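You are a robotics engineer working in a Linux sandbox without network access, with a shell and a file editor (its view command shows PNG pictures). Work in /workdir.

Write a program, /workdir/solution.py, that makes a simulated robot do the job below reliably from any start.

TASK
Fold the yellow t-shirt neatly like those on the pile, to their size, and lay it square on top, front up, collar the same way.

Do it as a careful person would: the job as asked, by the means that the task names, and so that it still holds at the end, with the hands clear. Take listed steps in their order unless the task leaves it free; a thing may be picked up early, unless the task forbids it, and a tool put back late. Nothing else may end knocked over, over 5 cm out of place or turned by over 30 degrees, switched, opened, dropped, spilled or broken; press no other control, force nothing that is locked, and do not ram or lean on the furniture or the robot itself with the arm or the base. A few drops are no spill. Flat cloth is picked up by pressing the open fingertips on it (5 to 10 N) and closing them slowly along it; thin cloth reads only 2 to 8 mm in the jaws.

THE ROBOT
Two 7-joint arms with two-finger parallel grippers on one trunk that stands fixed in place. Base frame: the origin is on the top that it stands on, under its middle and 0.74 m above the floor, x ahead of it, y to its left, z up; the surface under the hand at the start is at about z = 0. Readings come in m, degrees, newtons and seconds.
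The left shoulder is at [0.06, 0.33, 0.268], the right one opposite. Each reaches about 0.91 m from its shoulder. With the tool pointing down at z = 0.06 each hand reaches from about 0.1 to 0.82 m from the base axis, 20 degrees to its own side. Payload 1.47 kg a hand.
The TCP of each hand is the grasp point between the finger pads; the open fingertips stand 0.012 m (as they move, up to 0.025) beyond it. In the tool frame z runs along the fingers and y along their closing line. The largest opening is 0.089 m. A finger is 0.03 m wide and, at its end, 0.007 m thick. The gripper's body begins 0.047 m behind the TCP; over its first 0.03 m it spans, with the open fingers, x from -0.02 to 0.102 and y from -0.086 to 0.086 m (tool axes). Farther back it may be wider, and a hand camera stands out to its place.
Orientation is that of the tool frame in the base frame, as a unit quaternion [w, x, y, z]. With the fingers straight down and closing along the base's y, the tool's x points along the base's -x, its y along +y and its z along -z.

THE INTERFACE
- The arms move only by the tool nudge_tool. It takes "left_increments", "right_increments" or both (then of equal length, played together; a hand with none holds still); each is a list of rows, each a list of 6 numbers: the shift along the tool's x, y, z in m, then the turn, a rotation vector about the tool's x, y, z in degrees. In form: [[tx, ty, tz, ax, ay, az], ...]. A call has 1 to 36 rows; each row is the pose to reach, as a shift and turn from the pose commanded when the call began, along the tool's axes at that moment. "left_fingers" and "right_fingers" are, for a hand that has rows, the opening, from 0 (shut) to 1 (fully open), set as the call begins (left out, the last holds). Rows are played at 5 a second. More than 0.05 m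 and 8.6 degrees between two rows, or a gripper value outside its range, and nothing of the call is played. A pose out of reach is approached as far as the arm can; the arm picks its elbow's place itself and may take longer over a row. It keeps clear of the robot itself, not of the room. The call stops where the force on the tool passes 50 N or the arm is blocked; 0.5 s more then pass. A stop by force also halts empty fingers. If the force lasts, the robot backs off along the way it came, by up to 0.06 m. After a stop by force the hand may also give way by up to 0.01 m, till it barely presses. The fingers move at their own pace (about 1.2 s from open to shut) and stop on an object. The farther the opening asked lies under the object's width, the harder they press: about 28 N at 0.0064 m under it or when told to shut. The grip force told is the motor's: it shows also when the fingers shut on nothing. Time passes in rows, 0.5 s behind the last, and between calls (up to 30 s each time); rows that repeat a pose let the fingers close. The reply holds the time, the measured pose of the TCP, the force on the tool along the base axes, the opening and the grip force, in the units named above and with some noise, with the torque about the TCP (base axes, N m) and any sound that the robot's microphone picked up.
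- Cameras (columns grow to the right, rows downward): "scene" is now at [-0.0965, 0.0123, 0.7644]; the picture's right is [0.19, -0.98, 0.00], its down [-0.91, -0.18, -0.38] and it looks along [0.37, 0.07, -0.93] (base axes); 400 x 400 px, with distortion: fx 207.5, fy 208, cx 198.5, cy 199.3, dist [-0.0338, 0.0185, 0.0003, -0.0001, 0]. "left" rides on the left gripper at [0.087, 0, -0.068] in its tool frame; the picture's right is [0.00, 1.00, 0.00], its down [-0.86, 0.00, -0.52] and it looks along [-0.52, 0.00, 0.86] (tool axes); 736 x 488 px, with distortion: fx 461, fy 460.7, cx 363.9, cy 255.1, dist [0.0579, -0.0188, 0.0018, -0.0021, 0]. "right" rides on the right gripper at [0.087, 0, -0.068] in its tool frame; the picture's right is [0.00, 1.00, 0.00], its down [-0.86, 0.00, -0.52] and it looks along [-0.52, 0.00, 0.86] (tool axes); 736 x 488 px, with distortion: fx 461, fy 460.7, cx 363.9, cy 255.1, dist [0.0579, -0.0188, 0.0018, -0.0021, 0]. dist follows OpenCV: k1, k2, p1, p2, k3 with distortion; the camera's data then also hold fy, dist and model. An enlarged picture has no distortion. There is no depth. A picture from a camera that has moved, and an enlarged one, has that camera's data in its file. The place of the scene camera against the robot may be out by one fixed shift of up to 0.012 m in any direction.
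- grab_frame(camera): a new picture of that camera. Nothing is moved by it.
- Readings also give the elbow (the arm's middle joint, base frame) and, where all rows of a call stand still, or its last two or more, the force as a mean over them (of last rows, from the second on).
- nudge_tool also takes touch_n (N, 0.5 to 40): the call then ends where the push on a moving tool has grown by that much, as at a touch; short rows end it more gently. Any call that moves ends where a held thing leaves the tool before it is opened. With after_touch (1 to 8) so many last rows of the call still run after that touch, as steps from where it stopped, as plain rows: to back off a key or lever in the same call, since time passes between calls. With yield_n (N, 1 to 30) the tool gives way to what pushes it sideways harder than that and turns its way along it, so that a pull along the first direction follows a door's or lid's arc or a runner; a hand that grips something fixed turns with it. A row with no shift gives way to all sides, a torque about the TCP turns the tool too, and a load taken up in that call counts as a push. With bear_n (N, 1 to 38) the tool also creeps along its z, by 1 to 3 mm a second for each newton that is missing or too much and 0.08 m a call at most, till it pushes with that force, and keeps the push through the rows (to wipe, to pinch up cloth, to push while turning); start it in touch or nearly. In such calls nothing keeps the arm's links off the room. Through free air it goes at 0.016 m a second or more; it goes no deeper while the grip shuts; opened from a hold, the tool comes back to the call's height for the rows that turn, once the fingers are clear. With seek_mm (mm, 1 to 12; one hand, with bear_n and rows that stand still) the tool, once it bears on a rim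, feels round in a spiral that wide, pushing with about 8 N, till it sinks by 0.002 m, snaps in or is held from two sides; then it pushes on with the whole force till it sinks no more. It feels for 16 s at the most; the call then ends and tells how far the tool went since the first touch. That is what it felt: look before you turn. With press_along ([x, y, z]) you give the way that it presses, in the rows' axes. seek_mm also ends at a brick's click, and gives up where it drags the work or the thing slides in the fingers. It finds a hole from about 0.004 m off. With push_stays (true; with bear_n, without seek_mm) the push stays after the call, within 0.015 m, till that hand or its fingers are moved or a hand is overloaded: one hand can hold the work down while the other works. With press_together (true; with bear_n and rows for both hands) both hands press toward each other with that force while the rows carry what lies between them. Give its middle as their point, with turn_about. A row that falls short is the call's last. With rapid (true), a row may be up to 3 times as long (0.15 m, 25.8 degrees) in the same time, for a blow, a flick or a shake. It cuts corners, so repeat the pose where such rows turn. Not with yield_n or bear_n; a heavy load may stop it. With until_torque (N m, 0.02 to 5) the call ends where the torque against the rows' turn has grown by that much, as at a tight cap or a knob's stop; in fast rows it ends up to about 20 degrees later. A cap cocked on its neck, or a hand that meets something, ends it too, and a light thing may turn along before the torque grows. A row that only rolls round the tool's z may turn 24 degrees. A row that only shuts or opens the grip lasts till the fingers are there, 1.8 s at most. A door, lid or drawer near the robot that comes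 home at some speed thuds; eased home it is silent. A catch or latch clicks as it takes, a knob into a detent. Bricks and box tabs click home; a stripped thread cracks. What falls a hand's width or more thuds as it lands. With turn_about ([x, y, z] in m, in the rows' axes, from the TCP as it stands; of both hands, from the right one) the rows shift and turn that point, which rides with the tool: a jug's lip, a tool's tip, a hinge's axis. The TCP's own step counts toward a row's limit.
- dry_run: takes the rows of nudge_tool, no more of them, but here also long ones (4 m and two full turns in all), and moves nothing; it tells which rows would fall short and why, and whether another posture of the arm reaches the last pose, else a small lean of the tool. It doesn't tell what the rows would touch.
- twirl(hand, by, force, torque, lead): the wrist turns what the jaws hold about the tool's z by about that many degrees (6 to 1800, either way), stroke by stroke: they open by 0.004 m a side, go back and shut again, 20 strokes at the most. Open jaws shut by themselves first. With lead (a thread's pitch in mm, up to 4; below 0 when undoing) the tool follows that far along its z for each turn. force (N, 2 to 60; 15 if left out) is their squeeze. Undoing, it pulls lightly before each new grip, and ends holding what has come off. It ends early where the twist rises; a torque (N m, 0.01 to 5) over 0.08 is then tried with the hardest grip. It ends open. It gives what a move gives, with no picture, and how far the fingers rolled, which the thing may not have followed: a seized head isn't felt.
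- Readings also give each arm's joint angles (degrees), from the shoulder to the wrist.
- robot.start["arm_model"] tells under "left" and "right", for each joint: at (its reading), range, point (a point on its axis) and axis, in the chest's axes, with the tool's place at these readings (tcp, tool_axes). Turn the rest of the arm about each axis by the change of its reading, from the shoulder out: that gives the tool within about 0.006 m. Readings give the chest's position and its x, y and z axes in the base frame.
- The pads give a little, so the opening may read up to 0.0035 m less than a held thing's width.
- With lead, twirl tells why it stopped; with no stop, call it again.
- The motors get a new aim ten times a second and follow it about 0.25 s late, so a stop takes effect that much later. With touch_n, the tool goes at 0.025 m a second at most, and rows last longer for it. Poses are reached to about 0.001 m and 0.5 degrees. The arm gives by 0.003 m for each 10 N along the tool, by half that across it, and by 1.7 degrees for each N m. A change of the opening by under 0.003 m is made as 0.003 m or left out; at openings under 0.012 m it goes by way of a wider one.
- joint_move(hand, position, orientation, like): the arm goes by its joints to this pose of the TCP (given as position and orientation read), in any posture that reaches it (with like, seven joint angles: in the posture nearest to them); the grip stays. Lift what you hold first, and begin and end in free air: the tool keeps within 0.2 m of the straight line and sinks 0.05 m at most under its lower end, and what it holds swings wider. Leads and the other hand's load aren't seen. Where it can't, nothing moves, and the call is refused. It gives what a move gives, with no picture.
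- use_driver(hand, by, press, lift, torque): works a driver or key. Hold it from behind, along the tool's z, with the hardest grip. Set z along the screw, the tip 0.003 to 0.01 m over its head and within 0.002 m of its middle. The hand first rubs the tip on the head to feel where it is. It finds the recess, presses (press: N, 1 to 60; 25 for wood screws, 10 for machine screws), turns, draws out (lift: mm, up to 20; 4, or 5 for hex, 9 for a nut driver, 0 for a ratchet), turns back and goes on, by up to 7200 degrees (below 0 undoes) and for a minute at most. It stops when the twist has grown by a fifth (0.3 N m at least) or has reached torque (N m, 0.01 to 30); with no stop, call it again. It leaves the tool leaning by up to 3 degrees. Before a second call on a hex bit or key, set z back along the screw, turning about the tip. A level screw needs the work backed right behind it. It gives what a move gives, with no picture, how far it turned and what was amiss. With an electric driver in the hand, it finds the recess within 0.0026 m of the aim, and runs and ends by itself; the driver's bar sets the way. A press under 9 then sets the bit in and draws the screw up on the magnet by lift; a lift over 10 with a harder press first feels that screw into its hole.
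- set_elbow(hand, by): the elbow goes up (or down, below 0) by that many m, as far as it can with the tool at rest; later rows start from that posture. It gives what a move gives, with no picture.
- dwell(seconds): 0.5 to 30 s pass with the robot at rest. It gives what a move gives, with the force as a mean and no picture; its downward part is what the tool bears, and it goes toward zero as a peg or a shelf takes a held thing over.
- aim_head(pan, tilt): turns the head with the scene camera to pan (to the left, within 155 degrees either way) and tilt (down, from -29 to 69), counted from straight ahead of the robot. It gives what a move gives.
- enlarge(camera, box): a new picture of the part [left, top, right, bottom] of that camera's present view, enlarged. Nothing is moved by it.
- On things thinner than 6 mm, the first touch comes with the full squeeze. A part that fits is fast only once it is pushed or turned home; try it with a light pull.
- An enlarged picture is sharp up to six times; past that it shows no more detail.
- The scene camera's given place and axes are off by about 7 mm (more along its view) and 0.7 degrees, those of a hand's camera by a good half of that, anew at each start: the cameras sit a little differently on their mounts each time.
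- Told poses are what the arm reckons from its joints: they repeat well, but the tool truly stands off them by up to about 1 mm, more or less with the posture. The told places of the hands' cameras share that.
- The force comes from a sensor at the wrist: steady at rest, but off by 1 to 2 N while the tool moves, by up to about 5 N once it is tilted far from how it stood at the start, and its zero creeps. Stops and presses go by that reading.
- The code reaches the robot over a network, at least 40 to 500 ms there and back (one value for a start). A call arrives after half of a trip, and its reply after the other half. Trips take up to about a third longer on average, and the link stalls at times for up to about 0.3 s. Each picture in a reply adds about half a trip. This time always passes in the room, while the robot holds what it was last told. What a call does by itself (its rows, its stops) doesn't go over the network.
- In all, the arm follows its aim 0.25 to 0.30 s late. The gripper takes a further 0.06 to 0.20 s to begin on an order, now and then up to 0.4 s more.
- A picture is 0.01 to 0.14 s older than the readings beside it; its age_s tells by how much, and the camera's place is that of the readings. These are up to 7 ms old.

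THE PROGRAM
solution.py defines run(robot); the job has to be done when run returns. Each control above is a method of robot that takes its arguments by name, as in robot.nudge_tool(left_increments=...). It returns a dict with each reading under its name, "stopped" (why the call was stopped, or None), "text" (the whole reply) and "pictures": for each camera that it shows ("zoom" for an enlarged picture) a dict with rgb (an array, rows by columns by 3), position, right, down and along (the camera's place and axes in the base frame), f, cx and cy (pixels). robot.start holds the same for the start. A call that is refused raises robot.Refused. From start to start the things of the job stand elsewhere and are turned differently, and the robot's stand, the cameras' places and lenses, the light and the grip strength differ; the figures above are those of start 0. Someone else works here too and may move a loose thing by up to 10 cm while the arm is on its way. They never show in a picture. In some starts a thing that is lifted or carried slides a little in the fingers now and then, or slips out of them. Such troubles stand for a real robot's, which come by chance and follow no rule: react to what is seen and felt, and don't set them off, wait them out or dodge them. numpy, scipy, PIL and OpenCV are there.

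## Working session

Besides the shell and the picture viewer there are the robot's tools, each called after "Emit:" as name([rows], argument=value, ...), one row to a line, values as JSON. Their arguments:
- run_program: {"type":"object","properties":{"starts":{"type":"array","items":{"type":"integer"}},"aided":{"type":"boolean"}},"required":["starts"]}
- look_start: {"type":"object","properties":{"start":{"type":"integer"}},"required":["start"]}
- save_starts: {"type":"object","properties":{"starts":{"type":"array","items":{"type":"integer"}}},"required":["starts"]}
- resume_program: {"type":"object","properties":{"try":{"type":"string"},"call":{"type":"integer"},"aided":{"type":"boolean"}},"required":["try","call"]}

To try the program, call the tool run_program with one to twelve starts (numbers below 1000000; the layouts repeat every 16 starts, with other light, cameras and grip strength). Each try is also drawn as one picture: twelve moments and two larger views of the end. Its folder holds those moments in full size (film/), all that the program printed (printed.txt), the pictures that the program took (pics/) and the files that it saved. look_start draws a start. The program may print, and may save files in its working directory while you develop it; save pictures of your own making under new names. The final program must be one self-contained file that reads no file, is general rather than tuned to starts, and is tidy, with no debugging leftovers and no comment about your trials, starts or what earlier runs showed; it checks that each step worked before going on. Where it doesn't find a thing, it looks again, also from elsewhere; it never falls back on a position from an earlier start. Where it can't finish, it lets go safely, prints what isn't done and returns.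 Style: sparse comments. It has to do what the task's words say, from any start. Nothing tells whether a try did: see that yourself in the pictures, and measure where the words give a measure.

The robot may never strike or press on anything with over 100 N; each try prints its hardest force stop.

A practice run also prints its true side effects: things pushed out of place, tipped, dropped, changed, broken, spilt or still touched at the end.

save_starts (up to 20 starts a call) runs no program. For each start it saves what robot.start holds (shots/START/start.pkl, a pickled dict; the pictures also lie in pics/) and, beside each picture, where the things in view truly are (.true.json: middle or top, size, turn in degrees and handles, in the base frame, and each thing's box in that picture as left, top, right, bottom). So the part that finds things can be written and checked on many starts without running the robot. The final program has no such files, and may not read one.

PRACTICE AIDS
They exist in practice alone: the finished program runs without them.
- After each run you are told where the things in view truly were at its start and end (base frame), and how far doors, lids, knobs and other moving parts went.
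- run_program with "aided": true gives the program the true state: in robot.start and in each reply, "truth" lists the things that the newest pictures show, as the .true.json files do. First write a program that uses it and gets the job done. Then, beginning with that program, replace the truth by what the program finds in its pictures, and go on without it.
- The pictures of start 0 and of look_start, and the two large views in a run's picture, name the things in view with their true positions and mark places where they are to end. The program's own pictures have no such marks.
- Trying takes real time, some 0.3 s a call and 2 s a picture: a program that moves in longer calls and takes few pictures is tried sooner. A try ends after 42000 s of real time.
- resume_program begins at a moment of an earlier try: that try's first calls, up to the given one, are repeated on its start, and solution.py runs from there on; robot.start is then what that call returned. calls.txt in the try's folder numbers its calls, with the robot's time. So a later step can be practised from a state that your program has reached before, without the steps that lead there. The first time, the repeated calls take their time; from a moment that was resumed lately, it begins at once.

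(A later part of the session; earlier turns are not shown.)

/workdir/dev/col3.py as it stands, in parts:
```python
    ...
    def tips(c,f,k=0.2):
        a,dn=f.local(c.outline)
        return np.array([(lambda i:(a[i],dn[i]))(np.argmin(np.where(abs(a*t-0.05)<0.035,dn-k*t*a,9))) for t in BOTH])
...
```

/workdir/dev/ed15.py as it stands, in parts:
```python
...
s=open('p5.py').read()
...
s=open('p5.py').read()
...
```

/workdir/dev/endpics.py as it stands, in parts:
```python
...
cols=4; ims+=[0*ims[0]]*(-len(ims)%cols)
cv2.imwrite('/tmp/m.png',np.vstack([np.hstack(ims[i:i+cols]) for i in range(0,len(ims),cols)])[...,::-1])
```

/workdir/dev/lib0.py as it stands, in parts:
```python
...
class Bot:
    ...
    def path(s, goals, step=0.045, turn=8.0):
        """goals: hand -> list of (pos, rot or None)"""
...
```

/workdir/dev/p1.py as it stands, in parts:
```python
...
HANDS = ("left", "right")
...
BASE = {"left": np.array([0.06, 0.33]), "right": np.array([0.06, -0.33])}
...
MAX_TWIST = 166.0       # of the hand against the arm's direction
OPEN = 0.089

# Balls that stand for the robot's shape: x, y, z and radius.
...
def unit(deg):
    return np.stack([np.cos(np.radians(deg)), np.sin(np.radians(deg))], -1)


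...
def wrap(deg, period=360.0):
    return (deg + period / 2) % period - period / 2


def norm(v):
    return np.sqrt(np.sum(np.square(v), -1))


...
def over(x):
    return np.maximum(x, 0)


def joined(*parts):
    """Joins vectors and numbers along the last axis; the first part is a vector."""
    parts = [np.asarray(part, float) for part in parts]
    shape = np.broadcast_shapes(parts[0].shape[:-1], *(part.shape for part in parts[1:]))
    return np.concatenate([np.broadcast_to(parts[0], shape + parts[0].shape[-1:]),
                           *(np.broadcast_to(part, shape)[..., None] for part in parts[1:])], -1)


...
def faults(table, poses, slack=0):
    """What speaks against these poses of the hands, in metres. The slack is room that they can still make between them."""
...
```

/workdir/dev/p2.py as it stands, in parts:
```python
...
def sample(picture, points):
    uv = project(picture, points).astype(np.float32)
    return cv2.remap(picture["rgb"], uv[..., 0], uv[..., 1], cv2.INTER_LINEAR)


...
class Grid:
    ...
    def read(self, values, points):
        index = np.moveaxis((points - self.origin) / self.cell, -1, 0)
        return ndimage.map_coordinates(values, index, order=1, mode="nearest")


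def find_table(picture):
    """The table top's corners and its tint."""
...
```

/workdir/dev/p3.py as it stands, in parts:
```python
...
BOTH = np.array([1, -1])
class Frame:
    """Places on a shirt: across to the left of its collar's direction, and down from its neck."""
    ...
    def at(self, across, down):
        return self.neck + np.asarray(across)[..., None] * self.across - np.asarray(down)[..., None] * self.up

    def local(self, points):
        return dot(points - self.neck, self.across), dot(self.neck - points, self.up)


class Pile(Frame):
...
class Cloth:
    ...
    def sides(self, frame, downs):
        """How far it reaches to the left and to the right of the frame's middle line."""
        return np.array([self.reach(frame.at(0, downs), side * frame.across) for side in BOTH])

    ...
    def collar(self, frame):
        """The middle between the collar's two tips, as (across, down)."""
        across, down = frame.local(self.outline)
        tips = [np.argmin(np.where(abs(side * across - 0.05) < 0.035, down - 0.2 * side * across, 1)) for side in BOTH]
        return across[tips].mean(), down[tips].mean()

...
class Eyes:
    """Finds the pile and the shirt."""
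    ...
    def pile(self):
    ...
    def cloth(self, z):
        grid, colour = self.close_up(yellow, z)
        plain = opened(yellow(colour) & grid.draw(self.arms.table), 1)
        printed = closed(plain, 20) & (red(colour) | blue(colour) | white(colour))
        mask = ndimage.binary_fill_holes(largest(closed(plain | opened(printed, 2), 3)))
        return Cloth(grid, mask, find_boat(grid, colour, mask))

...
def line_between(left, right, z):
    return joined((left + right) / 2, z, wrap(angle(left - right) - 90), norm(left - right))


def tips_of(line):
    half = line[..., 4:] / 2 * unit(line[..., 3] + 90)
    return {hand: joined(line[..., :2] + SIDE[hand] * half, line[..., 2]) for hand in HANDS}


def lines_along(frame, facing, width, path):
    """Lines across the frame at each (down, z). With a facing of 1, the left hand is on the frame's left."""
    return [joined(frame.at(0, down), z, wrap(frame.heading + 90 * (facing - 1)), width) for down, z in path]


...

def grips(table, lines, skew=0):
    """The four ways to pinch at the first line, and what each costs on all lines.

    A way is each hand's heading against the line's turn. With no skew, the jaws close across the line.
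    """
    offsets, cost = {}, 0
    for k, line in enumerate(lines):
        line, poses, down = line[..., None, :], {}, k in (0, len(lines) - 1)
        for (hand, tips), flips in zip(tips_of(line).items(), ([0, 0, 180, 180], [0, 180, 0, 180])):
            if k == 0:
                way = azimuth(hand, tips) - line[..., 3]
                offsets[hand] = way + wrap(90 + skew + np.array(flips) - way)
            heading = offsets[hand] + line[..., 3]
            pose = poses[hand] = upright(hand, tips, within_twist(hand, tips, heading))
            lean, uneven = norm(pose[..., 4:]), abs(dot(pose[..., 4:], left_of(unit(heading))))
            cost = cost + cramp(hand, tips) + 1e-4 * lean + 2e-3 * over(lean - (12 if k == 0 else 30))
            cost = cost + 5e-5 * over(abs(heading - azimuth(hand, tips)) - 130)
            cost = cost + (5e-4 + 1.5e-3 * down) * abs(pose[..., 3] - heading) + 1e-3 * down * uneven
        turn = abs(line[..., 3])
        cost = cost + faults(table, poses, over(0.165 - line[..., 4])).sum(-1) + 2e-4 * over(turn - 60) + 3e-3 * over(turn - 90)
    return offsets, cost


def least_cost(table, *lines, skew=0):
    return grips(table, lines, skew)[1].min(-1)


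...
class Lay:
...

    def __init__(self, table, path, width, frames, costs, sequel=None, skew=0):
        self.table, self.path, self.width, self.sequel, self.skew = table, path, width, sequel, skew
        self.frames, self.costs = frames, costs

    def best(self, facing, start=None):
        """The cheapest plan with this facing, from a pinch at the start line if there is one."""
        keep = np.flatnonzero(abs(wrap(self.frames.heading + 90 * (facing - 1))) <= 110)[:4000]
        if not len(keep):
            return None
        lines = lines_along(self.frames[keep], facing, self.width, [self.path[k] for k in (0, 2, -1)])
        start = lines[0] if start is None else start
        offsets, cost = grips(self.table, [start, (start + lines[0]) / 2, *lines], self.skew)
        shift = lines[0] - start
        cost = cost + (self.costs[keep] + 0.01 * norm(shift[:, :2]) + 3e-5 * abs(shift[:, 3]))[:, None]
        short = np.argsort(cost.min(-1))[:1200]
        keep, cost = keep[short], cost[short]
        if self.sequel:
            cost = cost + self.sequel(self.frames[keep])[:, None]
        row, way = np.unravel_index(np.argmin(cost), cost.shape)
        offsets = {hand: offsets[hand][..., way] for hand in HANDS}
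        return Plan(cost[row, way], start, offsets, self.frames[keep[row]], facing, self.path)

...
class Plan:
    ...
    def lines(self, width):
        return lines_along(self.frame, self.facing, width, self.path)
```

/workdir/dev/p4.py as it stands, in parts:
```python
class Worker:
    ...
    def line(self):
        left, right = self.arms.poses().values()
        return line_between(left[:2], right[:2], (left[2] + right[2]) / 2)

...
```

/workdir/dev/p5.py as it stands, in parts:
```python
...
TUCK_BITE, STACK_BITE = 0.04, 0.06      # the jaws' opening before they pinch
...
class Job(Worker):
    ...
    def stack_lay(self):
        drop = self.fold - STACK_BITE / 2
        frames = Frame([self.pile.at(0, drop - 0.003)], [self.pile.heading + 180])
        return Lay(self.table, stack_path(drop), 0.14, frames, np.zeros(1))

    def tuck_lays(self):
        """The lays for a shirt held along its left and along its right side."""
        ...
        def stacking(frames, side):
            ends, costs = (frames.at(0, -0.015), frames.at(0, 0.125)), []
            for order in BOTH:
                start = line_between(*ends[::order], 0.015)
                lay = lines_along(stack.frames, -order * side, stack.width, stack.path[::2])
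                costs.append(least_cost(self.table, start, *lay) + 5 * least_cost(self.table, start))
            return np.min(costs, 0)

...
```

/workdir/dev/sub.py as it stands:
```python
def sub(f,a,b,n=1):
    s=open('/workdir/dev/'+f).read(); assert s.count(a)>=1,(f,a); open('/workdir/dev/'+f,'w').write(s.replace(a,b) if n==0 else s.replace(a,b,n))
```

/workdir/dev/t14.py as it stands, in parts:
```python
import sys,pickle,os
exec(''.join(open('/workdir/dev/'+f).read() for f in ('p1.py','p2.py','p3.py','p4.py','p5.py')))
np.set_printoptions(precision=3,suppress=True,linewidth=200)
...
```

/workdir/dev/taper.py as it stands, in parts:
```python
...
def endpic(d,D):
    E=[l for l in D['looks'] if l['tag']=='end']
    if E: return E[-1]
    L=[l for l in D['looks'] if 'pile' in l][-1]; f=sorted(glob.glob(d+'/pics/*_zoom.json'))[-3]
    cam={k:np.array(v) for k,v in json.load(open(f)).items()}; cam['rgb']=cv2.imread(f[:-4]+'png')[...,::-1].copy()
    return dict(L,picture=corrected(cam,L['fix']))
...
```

View /workdir/runs/021_start175/film.png

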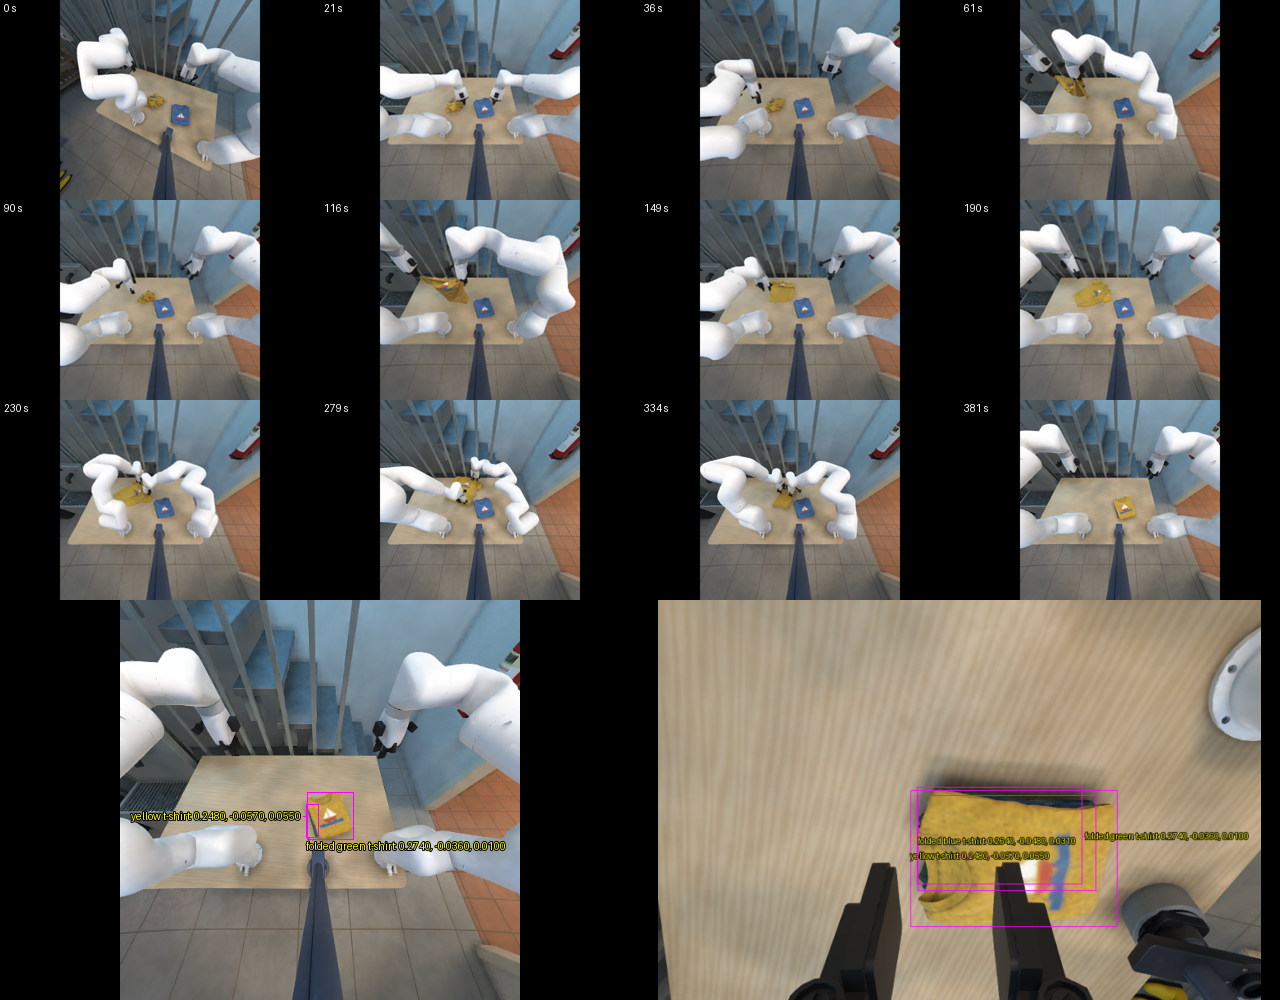

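```bash
cd /workdir; cat > dev/final_ends.py <<'EOF'
"""final_ends.py RUN: last zoom of a plain build, rectified in the frame of the pile as last seen; prints sizes in cm"""
import sys,glob,json,cv2,numpy as np
exec(''.join(open('/workdir/dev/'+f).read() for f in ('p1.py','p2.py','p3.py')))
def load(f):
    cam={k:(np.array(v) if isinstance(v,list) else v) for k,v in json.load(open(f)).items()}
    cam['rgb']=cv2.imread(f[:-4]+'png')[...,::-1].copy(); return cam
class A: pass
S=460; ims=[]
for d in sorted(glob.glob('/workdir/runs/'+sys.argv[1]+'_*')):
    scenes=sorted(glob.glob(d+'/pics/*_scene.json')); zooms=sorted(glob.glob(d+'/pics/*_zoom.json'))
    num=lambda f:int(f.split('/')[-1].split('_')[0])
    a=A(); a.table,wood=find_table(load(scenes[-1])); e=Eyes(a,wood); P=None
    for z in zooms[-2::-1]:
        e.scene=load([s for s in scenes if num(s)<num(z)][-1]); cam=load(z); e.zoom=lambda pts:cam
        try:
            P=e.pile()
            if abs(P.width-0.189)<0.01 and abs(P.length-0.229)<0.01: break
        except Exception as x: pass
    e.scene=load(scenes[-1]); cam=load(zooms[-1]); e.zoom=lambda pts:cam
    c=e.cloth(0.06); across,down=P.local(c.outline); downs=np.linspace(0.05,0.2,7); s=c.sides(P,downs); med=np.median(s,1)
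    print(d[-3:],'pile %.1fx%.1f | packet %.1f (%.1f..%.1f) x %.1f | edges L %+.1f R %+.1f collar %+.1f fold %+.1f | widest beyond pile L %+.1f R %+.1f | collar off %+.1f | turn %+.1f'%(
        *(100*np.array([P.width,P.length,med.sum(),s.sum(0).min(),s.sum(0).max(),np.ptp(down),*(med-P.width/2),-down.min(),down.max()-P.length,across.max()-P.width/2,-across.min()-P.width/2,c.collar(P)[0]])),
        np.degrees(np.polyfit(downs,(s[0]-s[1])/2,1)[0])))
    half=0.16;m=0.115
    t=np.linspace(-half,half,S); U,V=np.meshgrid(-t,t+m)
    im=sample(cam,joined(P.at(U,V),0.062)).copy()
    px=lambda u,v:(int((half-u)/2/half*S),int((v-m+half)/2/half*S))
    cv2.rectangle(im,px(P.width/2,0),px(-P.width/2,P.length),(255,0,0),1)
    cv2.putText(im,d[-3:],(3,14),0,0.5,(255,0,0),1); ims.append(im)
cols=4; ims+=[0*ims[0]]*(-len(ims)%cols)
cv2.imwrite('/tmp/m.png',np.vstack([np.hstack(ims[i:i+cols]) for i in range(0,len(ims),cols)])[...,::-1])
EOF
python3 dev/final_ends.py 021
```

```text
160 pile 18.7x22.5 | packet 17.9 (16.9..18.7) x 22.8 | edges L -0.4 R -0.5 collar -0.7 fold +1.1 | widest beyond pile L +0.6 R -0.3 | collar off +0.9 | turn -3.4
161 pile 18.7x22.9 | packet 19.1 (17.3..20.0) x 24.0 | edges L +0.4 R -0.1 collar +0.4 fold +0.7 | widest beyond pile L +0.7 R +0.6 | collar off -0.3 | turn +4.4
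162 pile 18.5x22.5 | packet 18.0 (17.0..18.5) x 23.7 | edges L -0.2 R -0.4 collar +0.7 fold +0.5 | widest beyond pile L +0.3 R +0.1 | collar off +0.6 | turn +1.4
163 pile 19.0x22.9 | packet 17.1 (16.6..18.0) x 24.8 | edges L -0.5 R -1.4 collar +0.8 fold +1.0 | widest beyond pile L +0.7 R -1.3 | collar off +1.5 | turn -3.7
164 pile 18.6x22.4 | packet 18.1 (17.4..19.4) x 23.9 | edges L +0.2 R -0.7 collar +0.9 fold +0.7 | widest beyond pile L +0.7 R +0.1 | collar off +2.3 | turn -1.7
165 pile 18.8x22.8 | packet 19.0 (17.0..20.3) x 24.7 | edges L -0.2 R +0.4 collar +1.0 fold +0.9 | widest beyond pile L +0.3 R +1.3 | collar off +0.9 | turn +1.0
166 pile 19.1x22.7 | packet 18.6 (17.5..19.0) x 23.3 | edges L -0.8 R +0.4 collar -0.5 fold +1.0 | widest beyond pile L -0.7 R +1.4 | collar off -0.3 | turn +5.2
168 pile 18.7x22.6 | packet 19.0 (17.0..20.4) x 24.1 | edges L +0.6 R -0.2 collar +0.9 fold +0.6 | widest beyond pile L +0.9 R +0.8 | collar off +0.3 | turn +3.8
169 pile 18.6x22.5 | packet 19.2 (17.7..20.5) x 23.9 | edges L +0.7 R -0.1 collar +0.8 fold +0.7 | widest beyond pile L +1.6 R +0.6 | collar off +0.1 | turn +1.1
171 pile 19.2x23.2 | packet 19.6 (17.4..21.0) x 24.6 | edges L -0.0 R +0.4 collar +0.6 fold +0.8 | widest beyond pile L +0.3 R +1.4 | collar off -1.2 | turn +3.5
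174 pile 19.1x23.0 | packet 19.5 (18.3..20.4) x 24.5 | edges L +0.0 R +0.3 collar +1.3 fold +0.2 | widest beyond pile L +0.6 R +0.9 | collar off +0.4 | turn +2.0
175 pile 18.6x22.5 | packet 17.8 (17.1..19.5) x 23.9 | edges L -0.8 R -0.0 collar +0.0 fold +1.4 | widest beyond pile L -0.1 R +1.1 | collar off +0.9 | turn +0.0
```

View /tmp/m.png

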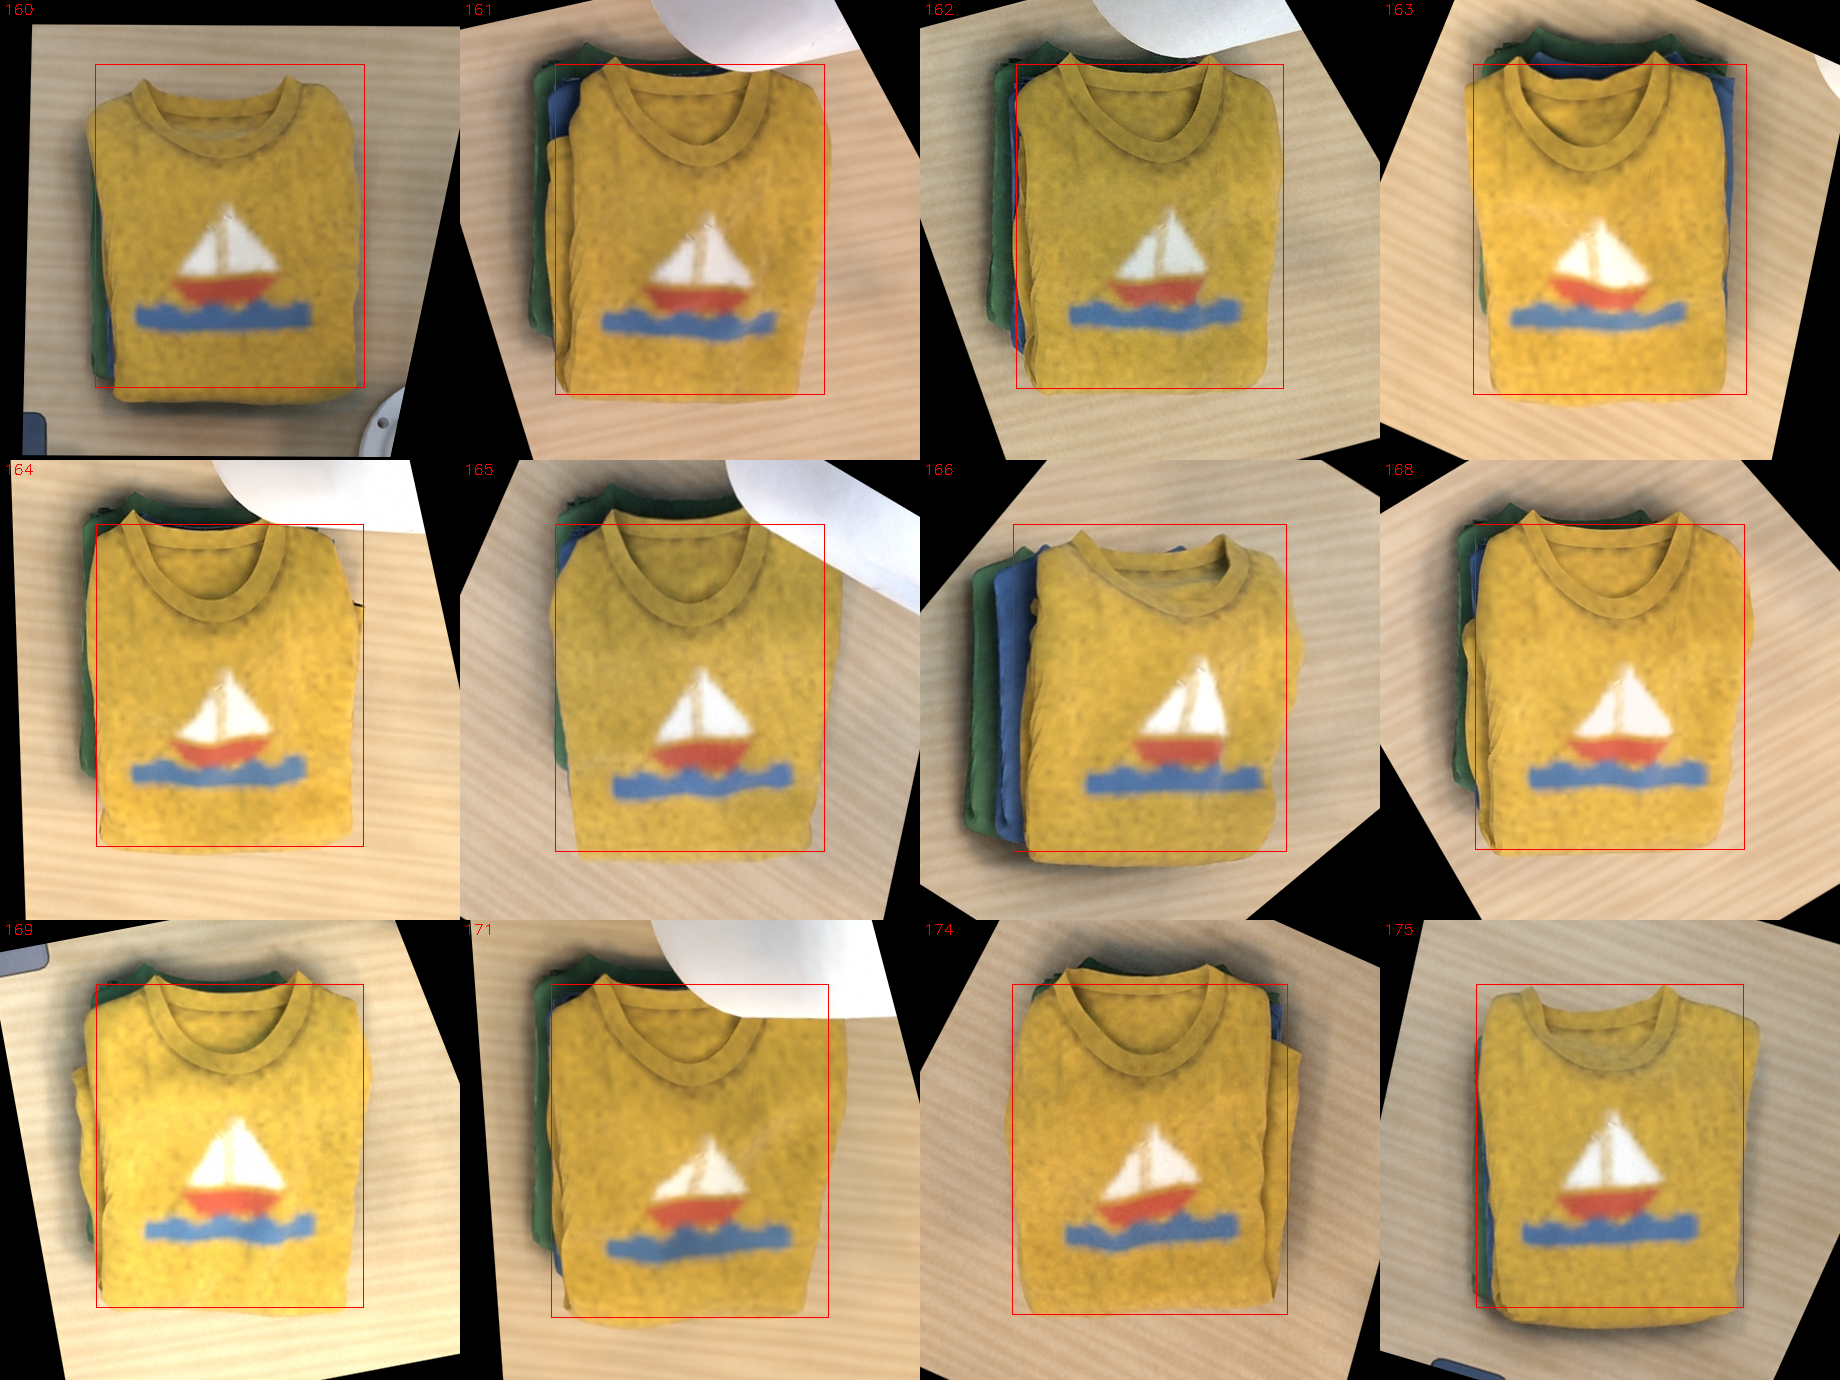

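```bash
cd /workdir; python3 - <<'EOF'
import cv2,glob,numpy as np
ims=[]
for n in (161,169,174):
    z=sorted(glob.glob(f'runs/021_start{n}/pics/*_zoom.png'))[-1]; a=cv2.resize(cv2.imread(z),(600,600))
    f=cv2.imread(f'runs/021_start{n}/film.png'); b=cv2.resize(f[600:1000,658:1261],(600,398))
    cv2.putText(a,str(n),(5,25),0,0.9,(0,0,255),2); ims.append(np.vstack([a,b]))
cv2.imwrite('/tmp/m.png',np.hstack(ims))
EOF
cd dev; python3 - <<'EOF'
import pickle,numpy as np
L=pickle.load(open('layouts.pkl','rb'))
for n in (1,2,8,9,14): print(n,L[n]['table'].round(2).tolist(),L[n]['pile'],L[n]['p'])
EOF
```

```text
1 [[-0.16, 0.66], [-0.15, -0.56], [0.65, -0.56], [0.65, 0.66]] [0.286 0.284] 166.0
2 [[-0.16, 0.66], [-0.16, -0.54], [0.63, -0.54], [0.63, 0.66]] [0.302 0.289] 164.0
8 [[-0.15, -0.78], [0.66, -0.78], [0.66, 0.45], [-0.15, 0.45]] [0.335 0.12 ] 148.0
9 [[-0.2, -0.71], [0.6, -0.71], [0.6, 0.51], [-0.2, 0.51]] [0.233 0.129] 168.0
14 [[-0.15, 0.48], [-0.15, -0.72], [0.64, -0.72], [0.64, 0.48]] [0.273 0.079] -157.0
```

View /tmp/m.png

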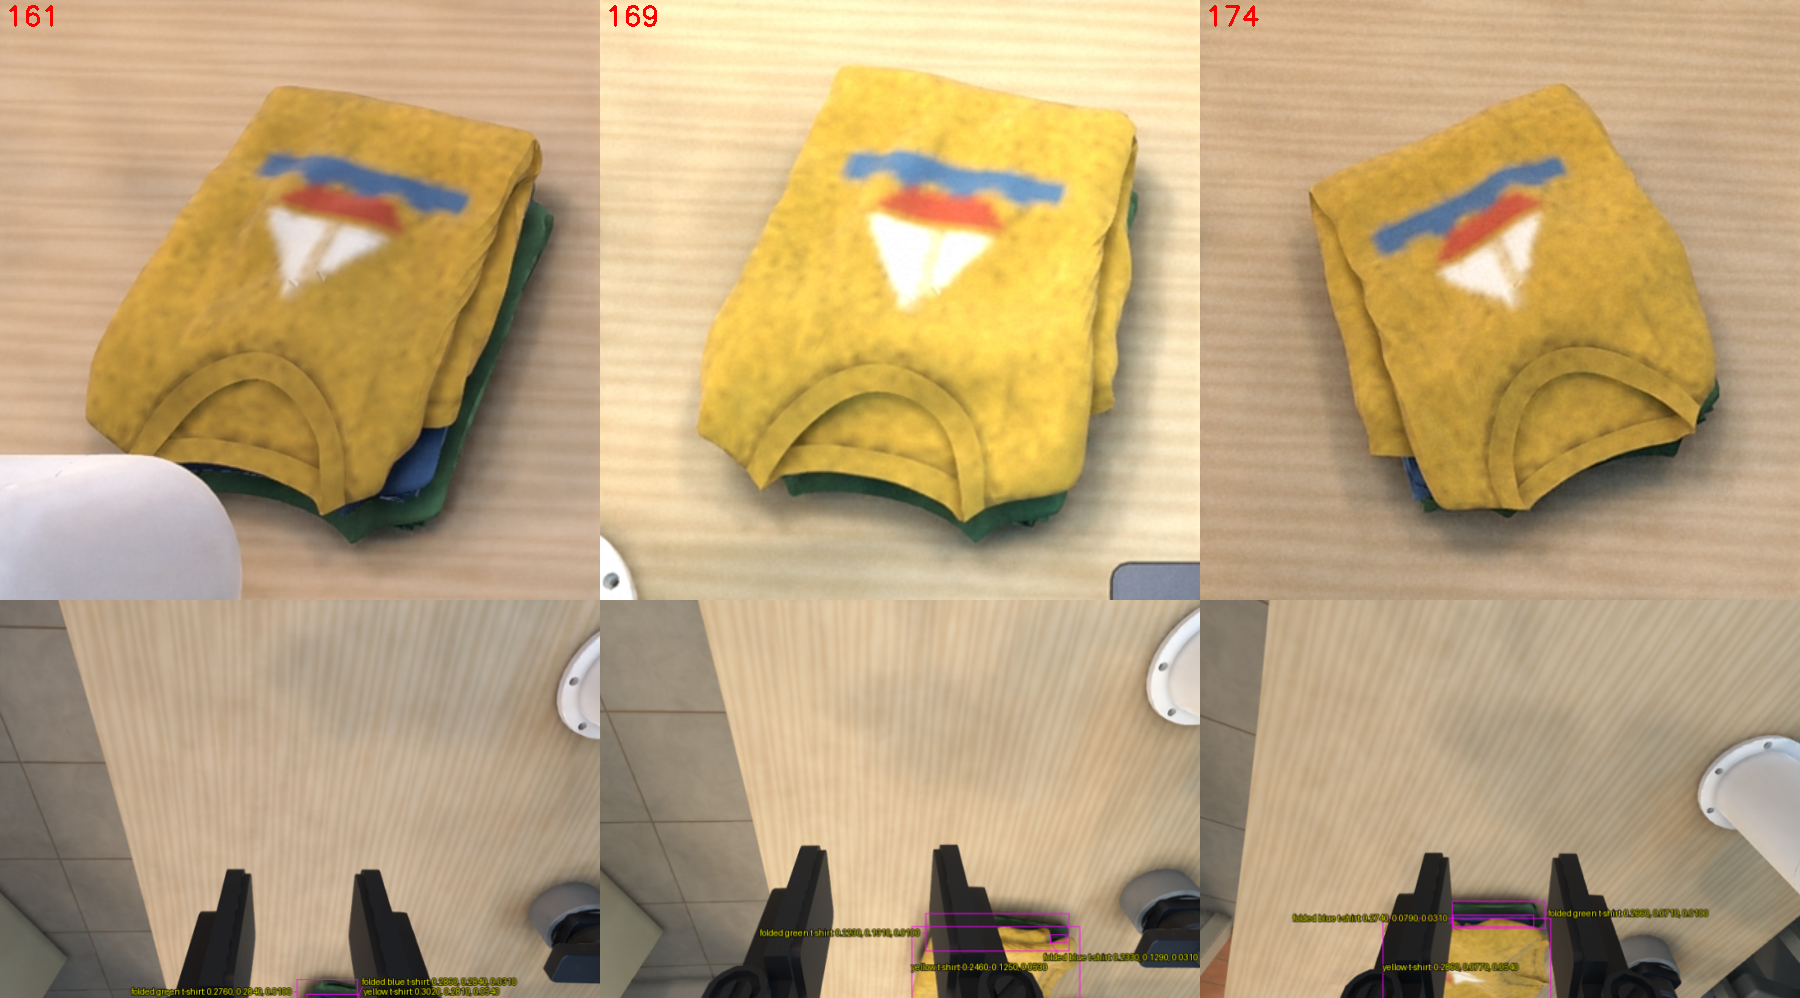

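```bash
cd /workdir/dev
cat > t15.py <<'EOF'
"""best tuck placements with the real quality of the stack grip"""
import sys,pickle,os
exec(''.join(open('/workdir/dev/'+f).read() for f in ('p1.py','p2.py','p3.py','p4.py','p5.py')))
np.set_printoptions(precision=3,suppress=True,linewidth=220)
L=pickle.load(open('layouts.pkl','rb'))
class J(Job):
    table=None
    def __init__(s,l):
        s.table=l['table']; s.pile=Pile(l['pile']+0.1145*unit(l['p']),l['p'],0.189,0.229)
for n in map(int,sys.argv[1:]):
    j=J(L[n]); print('== layout',n); rows=[]
    for side,lay in j.tuck_lays().items():
        for facing in BOTH:
            keep=np.flatnonzero(abs(wrap(lay.frames.heading+90*(facing-1)))<=110)[:4000]
            if not len(keep): continue
            fr=lay.frames[keep]; lines=lines_along(fr,facing,lay.width,[lay.path[k] for k in (0,2,-1)])
            cost=grips(j.table,[lines[0],lines[0],*lines])[1].min(-1)+lay.costs[keep]
            strip=Frame(fr.at(-side*0.22,(j.panel-TUCK_BITE)/2),fr.heading-90*side)
            st=line_between(strip.at(-0.065,j.fold),strip.at(0.065,j.fold),0)
            t=tips_of(st); r=[norm(t[h][:,:2]-BASE[h]) for h in HANDS]
            seq=lay.sequel(fr)
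            for i in range(len(keep)): rows.append((cost[i]+seq[i],cost[i],lay.costs[keep[i]],seq[i],*st[i][[0,1,3]],r[0][i],r[1][i],side,facing))
    rows=np.array(sorted(rows)); print(rows[:2])
    for lim in (0.70,0.68,0.66): print(lim,rows[rows[:,7:9].max(1)<lim][:2])
EOF
python3 t15.py 8 9 14
```

```text
== layout 8
[[  0.174   0.041   0.005   0.133   0.441  -0.283 -60.      0.727   0.325  -1.      1.   ]
 [  0.205   0.008   0.005   0.196   0.454  -0.275 -70.      0.74    0.334  -1.      1.   ]]
0.7 [[  0.24    0.127   0.005   0.112   0.408  -0.118 -10.      0.525   0.368  -1.      1.   ]
 [  0.246   0.129   0.007   0.117   0.427  -0.092  10.      0.504   0.416  -1.     -1.   ]]
0.68 [[  0.24    0.127   0.005   0.112   0.408  -0.118 -10.      0.525   0.368  -1.      1.   ]
 [  0.246   0.129   0.007   0.117   0.427  -0.092  10.      0.504   0.416  -1.     -1.   ]]
0.66 [[  0.24    0.127   0.005   0.112   0.408  -0.118 -10.      0.525   0.368  -1.      1.   ]
 [  0.246   0.129   0.007   0.117   0.427  -0.092  10.      0.504   0.416  -1.     -1.   ]]
== layout 9
[[  0.571   0.036   0.001   0.535   0.394  -0.295 -70.      0.721   0.273  -1.      1.   ]
 [  0.572   0.011   0.003   0.56    0.394  -0.255 -70.      0.688   0.278  -1.      1.   ]]
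0.7 [[  0.572   0.011   0.003   0.56    0.394  -0.255 -70.      0.688   0.278  -1.      1.   ]
 [  0.58    0.022   0.014   0.558   0.394  -0.235 -70.      0.672   0.282  -1.      1.   ]]
0.68 [[  0.58    0.022   0.014   0.558   0.394  -0.235 -70.      0.672   0.282  -1.      1.   ]
 [  0.587   0.047   0.005   0.54    0.381  -0.243 -60.      0.659   0.27   -1.      1.   ]]
0.66 [[  0.587   0.047   0.005   0.54    0.381  -0.243 -60.      0.659   0.27   -1.      1.   ]
 [  0.609   0.209   0.007   0.4     0.367  -0.072  10.      0.449   0.373  -1.     -1.   ]]
== layout 14
[[  0.218   0.039   0.004   0.179   0.421  -0.263 -60.      0.699   0.306  -1.      1.   ]
 [  0.23    0.006   0.      0.224   0.434  -0.295 -70.      0.744   0.313  -1.      1.   ]]
0.7 [[  0.218   0.039   0.004   0.179   0.421  -0.263 -60.      0.699   0.306  -1.      1.   ]
 [  0.26    0.053   0.006   0.207   0.401  -0.263 -60.      0.687   0.286  -1.      1.   ]]
0.68 [[ 0.334  0.186  0.011  0.148  0.395 -0.086 20.     0.473  0.402 -1.    -1.   ]
 [ 0.357  0.187  0.004  0.169  0.429 -0.131 50.     0.527  0.447  1.     1.   ]]
0.66 [[ 0.334  0.186  0.011  0.148  0.395 -0.086 20.     0.473  0.402 -1.    -1.   ]
 [ 0.357  0.187  0.004  0.169  0.429 -0.131 50.     0.527  0.447  1.     1.   ]]
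```

```bash
cd /workdir/dev; mkdir -p old/e16; cp p?.py old/e16/; cat > ed17.py <<'EOF'
from sub import sub
sub('p3.py','''def grips(table, lines, skew=0):
    """The four ways to pinch at the first line, and what each costs on all lines.

    A way is each hand's heading against the line's turn. With no skew, the jaws close across the line.
    """''','''def grips(table, lines, skew=0, strict=False):
    """The four ways to pinch at the first line, and what each costs on all lines.

    A way is each hand's heading against the line's turn. With no skew, the jaws close across the line.
    With strict, the hands are to pinch upright and to keep that heading all along.
    """''')
sub('p3.py','''        line, poses, down = line[..., None, :], {}, k in (0, len(lines) - 1)
''','''        line, poses, down = line[..., None, :], {}, k in (0, len(lines) - 1)
        slack = over(0.165 - line[..., 4])
''')
sub('p3.py','''                offsets[hand] = way + wrap(90 + skew + np.array(flips) - way)
''','''                offsets[hand] = way + wrap(90 + skew + np.array(flips) - way)
                stretch = strict * over(norm(tips[..., :2] - BASE[hand]) - UPRIGHT_REACH)
                cost, slack = cost + 0.5 * stretch, over(slack - stretch)
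''')
sub('p3.py','''(5e-4 + 1.5e-3 * down) * abs''','''(3e-3 if strict else 5e-4 + 1.5e-3 * down) * abs''')
sub('p3.py','''faults(table, poses, over(0.165 - line[..., 4])).sum(-1)''','''faults(table, poses, slack).sum(-1)''')
sub('p3.py','''def least_cost(table, *lines, skew=0):
    return grips(table, lines, skew)[1].min(-1)''','''def least_cost(table, *lines, **options):
    return grips(table, lines, **options)[1].min(-1)''')
sub('p3.py','''    def __init__(self, table, path, width, frames, costs, sequel=None, skew=0):
        self.table, self.path, self.width, self.sequel, self.skew = table, path, width, sequel, skew''',
'''    def __init__(self, table, path, width, frames, costs, sequel=None, **options):
        self.table, self.path, self.width, self.sequel, self.options = table, path, width, sequel, options''')
sub('p3.py','''*lines], self.skew)''','''*lines], **self.options)''')
sub('p1.py','''OPEN = 0.089
''','''UPRIGHT_REACH = 0.68    # from the arm's base, with the fingers straight down on the table
OPEN = 0.089
''')
sub('p5.py','''0.14, frames, np.zeros(1))''','''0.14, frames, np.zeros(1), strict=True)''')
sub('p5.py','''least_cost(self.table, start, *lay) + 5 * least_cost(self.table, start))''','''least_cost(self.table, start, *lay, strict=True) + 5 * least_cost(self.table, start, strict=True))''')
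EOF
python3 ed17.py; cat log.py > e17.py; cp /tmp/a.txt /tmp/a15.txt; cp /tmp/b.txt /tmp/b15.txt; (python3 mock.py e17.py 8 1 2 > /tmp/a.txt 2>&1 & python3 mock.py e17.py 9 14 > /tmp/b.txt 2>&1; wait); cat /tmp/a.txt /tmp/b.txt | cut -c1-330
```

```text
The shirt lies folded on the pile.
8 sim 132 cpu 34
   STEP spread   PLAN cost 0.010 [ 0.303 -0.203  0.    25.786  0.214] {'left': -89, 'right': -89} [ 0.3  -0.28] -170.0 -1.0 crowd 0.000 cpu 1.3
   STEP by_hem   PLAN cost 0.407 [ 0.491 -0.247  0.     9.549  0.236] {'left': 0, 'right': 0} [ 0.42 -0.44] -70.0 1.0 crowd 0.017 cpu 1.9
   STEP tuck   PLAN cost 0.297 [ 0.29  -0.304  0.    20.178  0.374] {'left': -89, 'right': 90} [ 0.34 -0.28] -140.0 -1.0 crowd 0.013 cpu 2.2
   PLAN cost 0.238 [ 0.432 -0.253  0.    20.178  0.374] {'left': -89, 'right': 89} [ 0.4  -0.06] 80.0 1.0 crowd 0.005 cpu 2.3
   STEP stack   PLAN cost 0.132 [  0.404  -0.117   0.    -10.019   0.13 ] {'left': 90, 'right': 90} [0.411 0.072] 328.0 1.0 crowd 0.000 cpu 0.0
   WORST lean 44 left 28
   LEANS |z0.02 o -14 -11 b 0 0 y -1 2|z0.31 o -21 -18 b -1 0 y -1 2|z0.31 o -21 -18 b -4 0 y -1 2|z0.06 o -21 -18 b -2 0 y -1 2|z0.06 o -21 -18 b -2 0 y -1 2
The shirt lies folded on the pile.
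1 sim 135 cpu 38
   STEP spread   PLAN cost 0.023 [ 0.286  0.035  0.    53.829  0.215] {'left': -89, 'right': -90} [ 0.28 -0.24] -170.0 -1.0 crowd 0.000 cpu 1.2
   STEP by_hem   PLAN cost 0.634 [ 0.471 -0.207  0.     9.549  0.236] {'left': 0, 'right': 0} [ 0.48 -0.26] -60.0 1.0 crowd 0.005 cpu 1.9
   STEP tuck   PLAN cost 0.615 [ 0.329 -0.149  0.    29.845  0.374] {'left': -90, 'right': 90} [ 0.34 -0.14] -160.0 -1.0 crowd 0.003 cpu 2.3
   PLAN cost 0.607 [ 0.46  -0.073  0.    29.845  0.375] {'left': -89, 'right': 90} [ 0.44 -0.12] 40.0 1.0 crowd 0.000 cpu 2.2
   STEP stack   PLAN cost 0.609 [  0.406  -0.166   0.    -49.988   0.13 ] {'left': 90, 'right': 90} [0.373 0.262] 346.0 1.0 crowd 0.000 cpu 0.0
      FAULTS [0.001 0.    0.    0.    0.    0.012 0.    0.    0.   ] {'l': [0.18, 0.38, 0.26, 75.18, -31.57, -12.62], 'r': [0.15, 0.25, 0.26, 79.0, -26.14, 26.86]} #49 {} rows=8 t=114.9 real=72 
   WORST lean 32 right 50
   LEANS |z0.02 o -12 -13 b 0 0 y 0 2|z0.31 o -19 -19 b 0 -25 y 0 2|z0.31 o -19 -20 b -4 -7 y 0 2|z0.31 o -19 -20 b -12 -3 y 0 2|z0.31 o -19 -20 b -19 -2 y 0 2|z0.31 o -19 -20 b -22 -1 y 0 2|z0.24 o -19 -19 b -22 -25 y 0 2|z0.06 o -19 -20 b -1 -7 y 0 2|z0.06 o -19 -20 b -1 -7 y 0 2
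The shirt lies folded on the pile.
2 sim 136 cpu 22
   STEP spread   PLAN cost 0.015 [ 0.373  0.005  0.    11.327  0.213] {'left': 89, 'right': 89} [ 0.3  -0.28] -180.0 -1.0 crowd 0.000 cpu 1.2
   STEP by_hem   PLAN cost 0.581 [ 0.493 -0.279  0.     0.     0.236] {'left': 0, 'right': 0} [ 0.46 -0.28] -60.0 1.0 crowd 0.007 cpu 1.9
   STEP tuck   PLAN cost 0.539 [ 0.309 -0.169  0.    29.845  0.374] {'left': -89, 'right': 89} [ 0.3 -0.1] -150.0 -1.0 crowd 0.006 cpu 1.7
   PLAN cost 0.539 [ 0.44  -0.093  0.    29.845  0.375] {'left': -89, 'right': 90} [ 0.4  -0.06] 50.0 1.0 crowd 0.000 cpu 1.9
   STEP stack   PLAN cost 0.536 [  0.375  -0.112   0.    -39.959   0.13 ] {'left': 90, 'right': 90} [0.389 0.264] 344.0 1.0 crowd 0.000 cpu 0.0
      FAULTS [0.    0.    0.    0.    0.    0.009 0.    0.    0.   ] {'l': [0.2, 0.39, 0.26, 72.39, -26.64, -12.78], 'r': [0.16, 0.26, 0.26, 77.61, -19.17, 25.79]} #50 {} rows=6 t=115.8 real=93 
   WORST lean 28 right 56
   LEANS |z0.02 o -12 -13 b 0 0 y -1 3|z0.31 o -19 -20 b -2 -12 y -1 3|z0.31 o -19 -20 b -8 -4 y -1 3|z0.31 o -19 -20 b -13 -3 y -1 3|z0.31 o -19 -20 b -17 -2 y -1 3|z0.24 o -19 -19 b -17 -20 y -1 3|z0.06 o -19 -20 b -5 -6 y -1 3|z0.06 o -19 -20 b -5 -6 y -1 3
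The shirt lies folded on the pile.
9 sim 143 cpu 34
   STEP spread   PLAN cost 0.100 [ 0.209 -0.176  0.    36.809  0.215] {'left': -90, 'right': -90} [ 0.26 -0.36] -180.0 -1.0 crowd 0.000 cpu 0.8
   STEP by_hem   PLAN cost 0.753 [ 0.453 -0.36   0.     0.     0.236] {'left': 0, 'right': 0} [ 0.42 -0.42] -80.0 1.0 crowd 0.049 cpu 1.8
   STEP tuck   PLAN cost 0.648 [ 0.316 -0.263  0.     9.956  0.374] {'left': -89, 'right': 90} [ 0.34 -0.24] -170.0 -1.0 crowd 0.005 cpu 1.6
   PLAN cost 0.600 [ 0.465 -0.238  0.     9.956  0.374] {'left': -90, 'right': 90} [ 0.44 -0.2 ] 30.0 1.0 crowd 0.012 cpu 1.5
   STEP stack   PLAN cost 0.473 [  0.399  -0.239   0.    -60.045   0.13 ] {'left': 89, 'right': 90} [0.321 0.11 ] 348.0 1.0 crowd 0.000 cpu 0.0
      FAULTS [0.    0.    0.    0.    0.006 0.    0.    0.    0.   ] {'l': [0.31, -0.0, 0.31, 52.07, -17.85, -17.89], 'r': [0.23, -0.11, 0.31, 53.24, -24.4, 34.12]} #48 {} rows=4 t=115.0 real=32 
      FAULTS [0.    0.    0.    0.    0.121 0.    0.    0.    0.   ] {'l': [0.29, 0.02, 0.31, 55.24, -18.38, -17.79], 'r': [0.22, -0.08, 0.31, 56.41, 3.8, 9.11]} #49 {} rows=18 t=119.3 real=32 
   WORST lean 47 left 55
   LEANS |z0.02 o -18 -9 b 0 0 y 0 0|z0.31 o -25 -15 b 5 -33 y 0 0|z0.31 o -25 -15 b 0 -41 y 0 0|z0.31 o -25 -9 b -4 -36 y 0 0|z0.31 o -24 -16 b -40 11 y 0 0|z0.24 o -24 -16 b -38 0 y 0 0|z0.06 o -25 -16 b -7 0 y 0 0|z0.06 o -25 -16 b -7 0 y 0 0
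The shirt lies folded on the pile.
14 sim 149 cpu 36
   STEP spread   PLAN cost 0.011 [ 0.29  -0.156  0.    32.801  0.204] {'left': -90, 'right': -89} [ 0.28 -0.32] -170.0 -1.0 crowd 0.000 cpu 1.0
   STEP by_hem   PLAN cost 0.414 [ 0.471 -0.287  0.     9.549  0.236] {'left': 0, 'right': 0} [ 0.46 -0.44] -70.0 1.0 crowd 0.005 cpu 1.9
      FAULTS [0.026 0.    0.    0.    0.    0.    0.    0.    0.   ] {'l': [0.57, -0.4, 0.02, -70.0, 32.81, -48.27], 'r': [0.35, -0.48, 0.02, -70.0, -0.14, 0.01]} #25 {} rows=8 t=61.1 real=52 
   STEP tuck   PLAN cost 0.300 [ 0.33  -0.304  0.    20.178  0.374] {'left': -90, 'right': 90} [ 0.34 -0.28] -150.0 -1.0 crowd 0.007 cpu 1.9
   PLAN cost 0.248 [ 0.472 -0.253  0.    20.178  0.374] {'left': -90, 'right': 89} [ 0.46 -0.22] 30.0 1.0 crowd 0.004 cpu 2.1
   STEP stack   PLAN cost 0.228 [  0.419  -0.259   0.    -60.045   0.13 ] {'left': -89, 'right': -90} [0.356 0.114] 23.0 1.0 crowd 0.000 cpu 0.0
      FAULTS [0.278 0.006 0.    0.    0.    0.    0.    0.    0.   ] {'l': [0.16, 0.09, 0.31, -69.04, 5.45, -14.46], 'r': [0.2, -0.03, 0.31, -66.96, -10.06, 15.93]} #45 {} rows=27 t=121.7 real=68 
      FAULTS [0.018 0.02  0.    0.    0.    0.    0.    0.    0.001] {'l': [0.13, 0.09, 0.27, -67.18, 36.26, 6.46], 'r': [0.18, -0.03, 0.27, -64.29, -11.69, 14.99]} #46 {} rows=16 t=125.6 real=69 
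      FAULTS [0.241 0.    0.    0.    0.    0.    0.    0.    0.   ] {'l': [0.16, 0.1, 0.23, -67.63, -2.54, -10.85], 'r': [0.22, -0.02, 0.23, -63.75, -9.44, 16.55]} #47 {} rows=15 t=129.3 real=69 
   WORST lean 58 left 28
   LEANS |z0.02 o -15 -11 b 0 0 y 0 1|z0.31 o -22 -17 b 1 -23 y 0 1|z0.31 o -22 -17 b -4 -19 y 0 1|z0.31 o -18 -18 b 51 -3 y 0 1|z0.24 o 0 -19 b 30 -3 y 0 4|z0.17 o -22 -18 b -30 0 y 0 1|z0.06 o -22 -18 b -3 0 y 0 1|z0.06 o -22 -18 b -3 0 y 0 1
```

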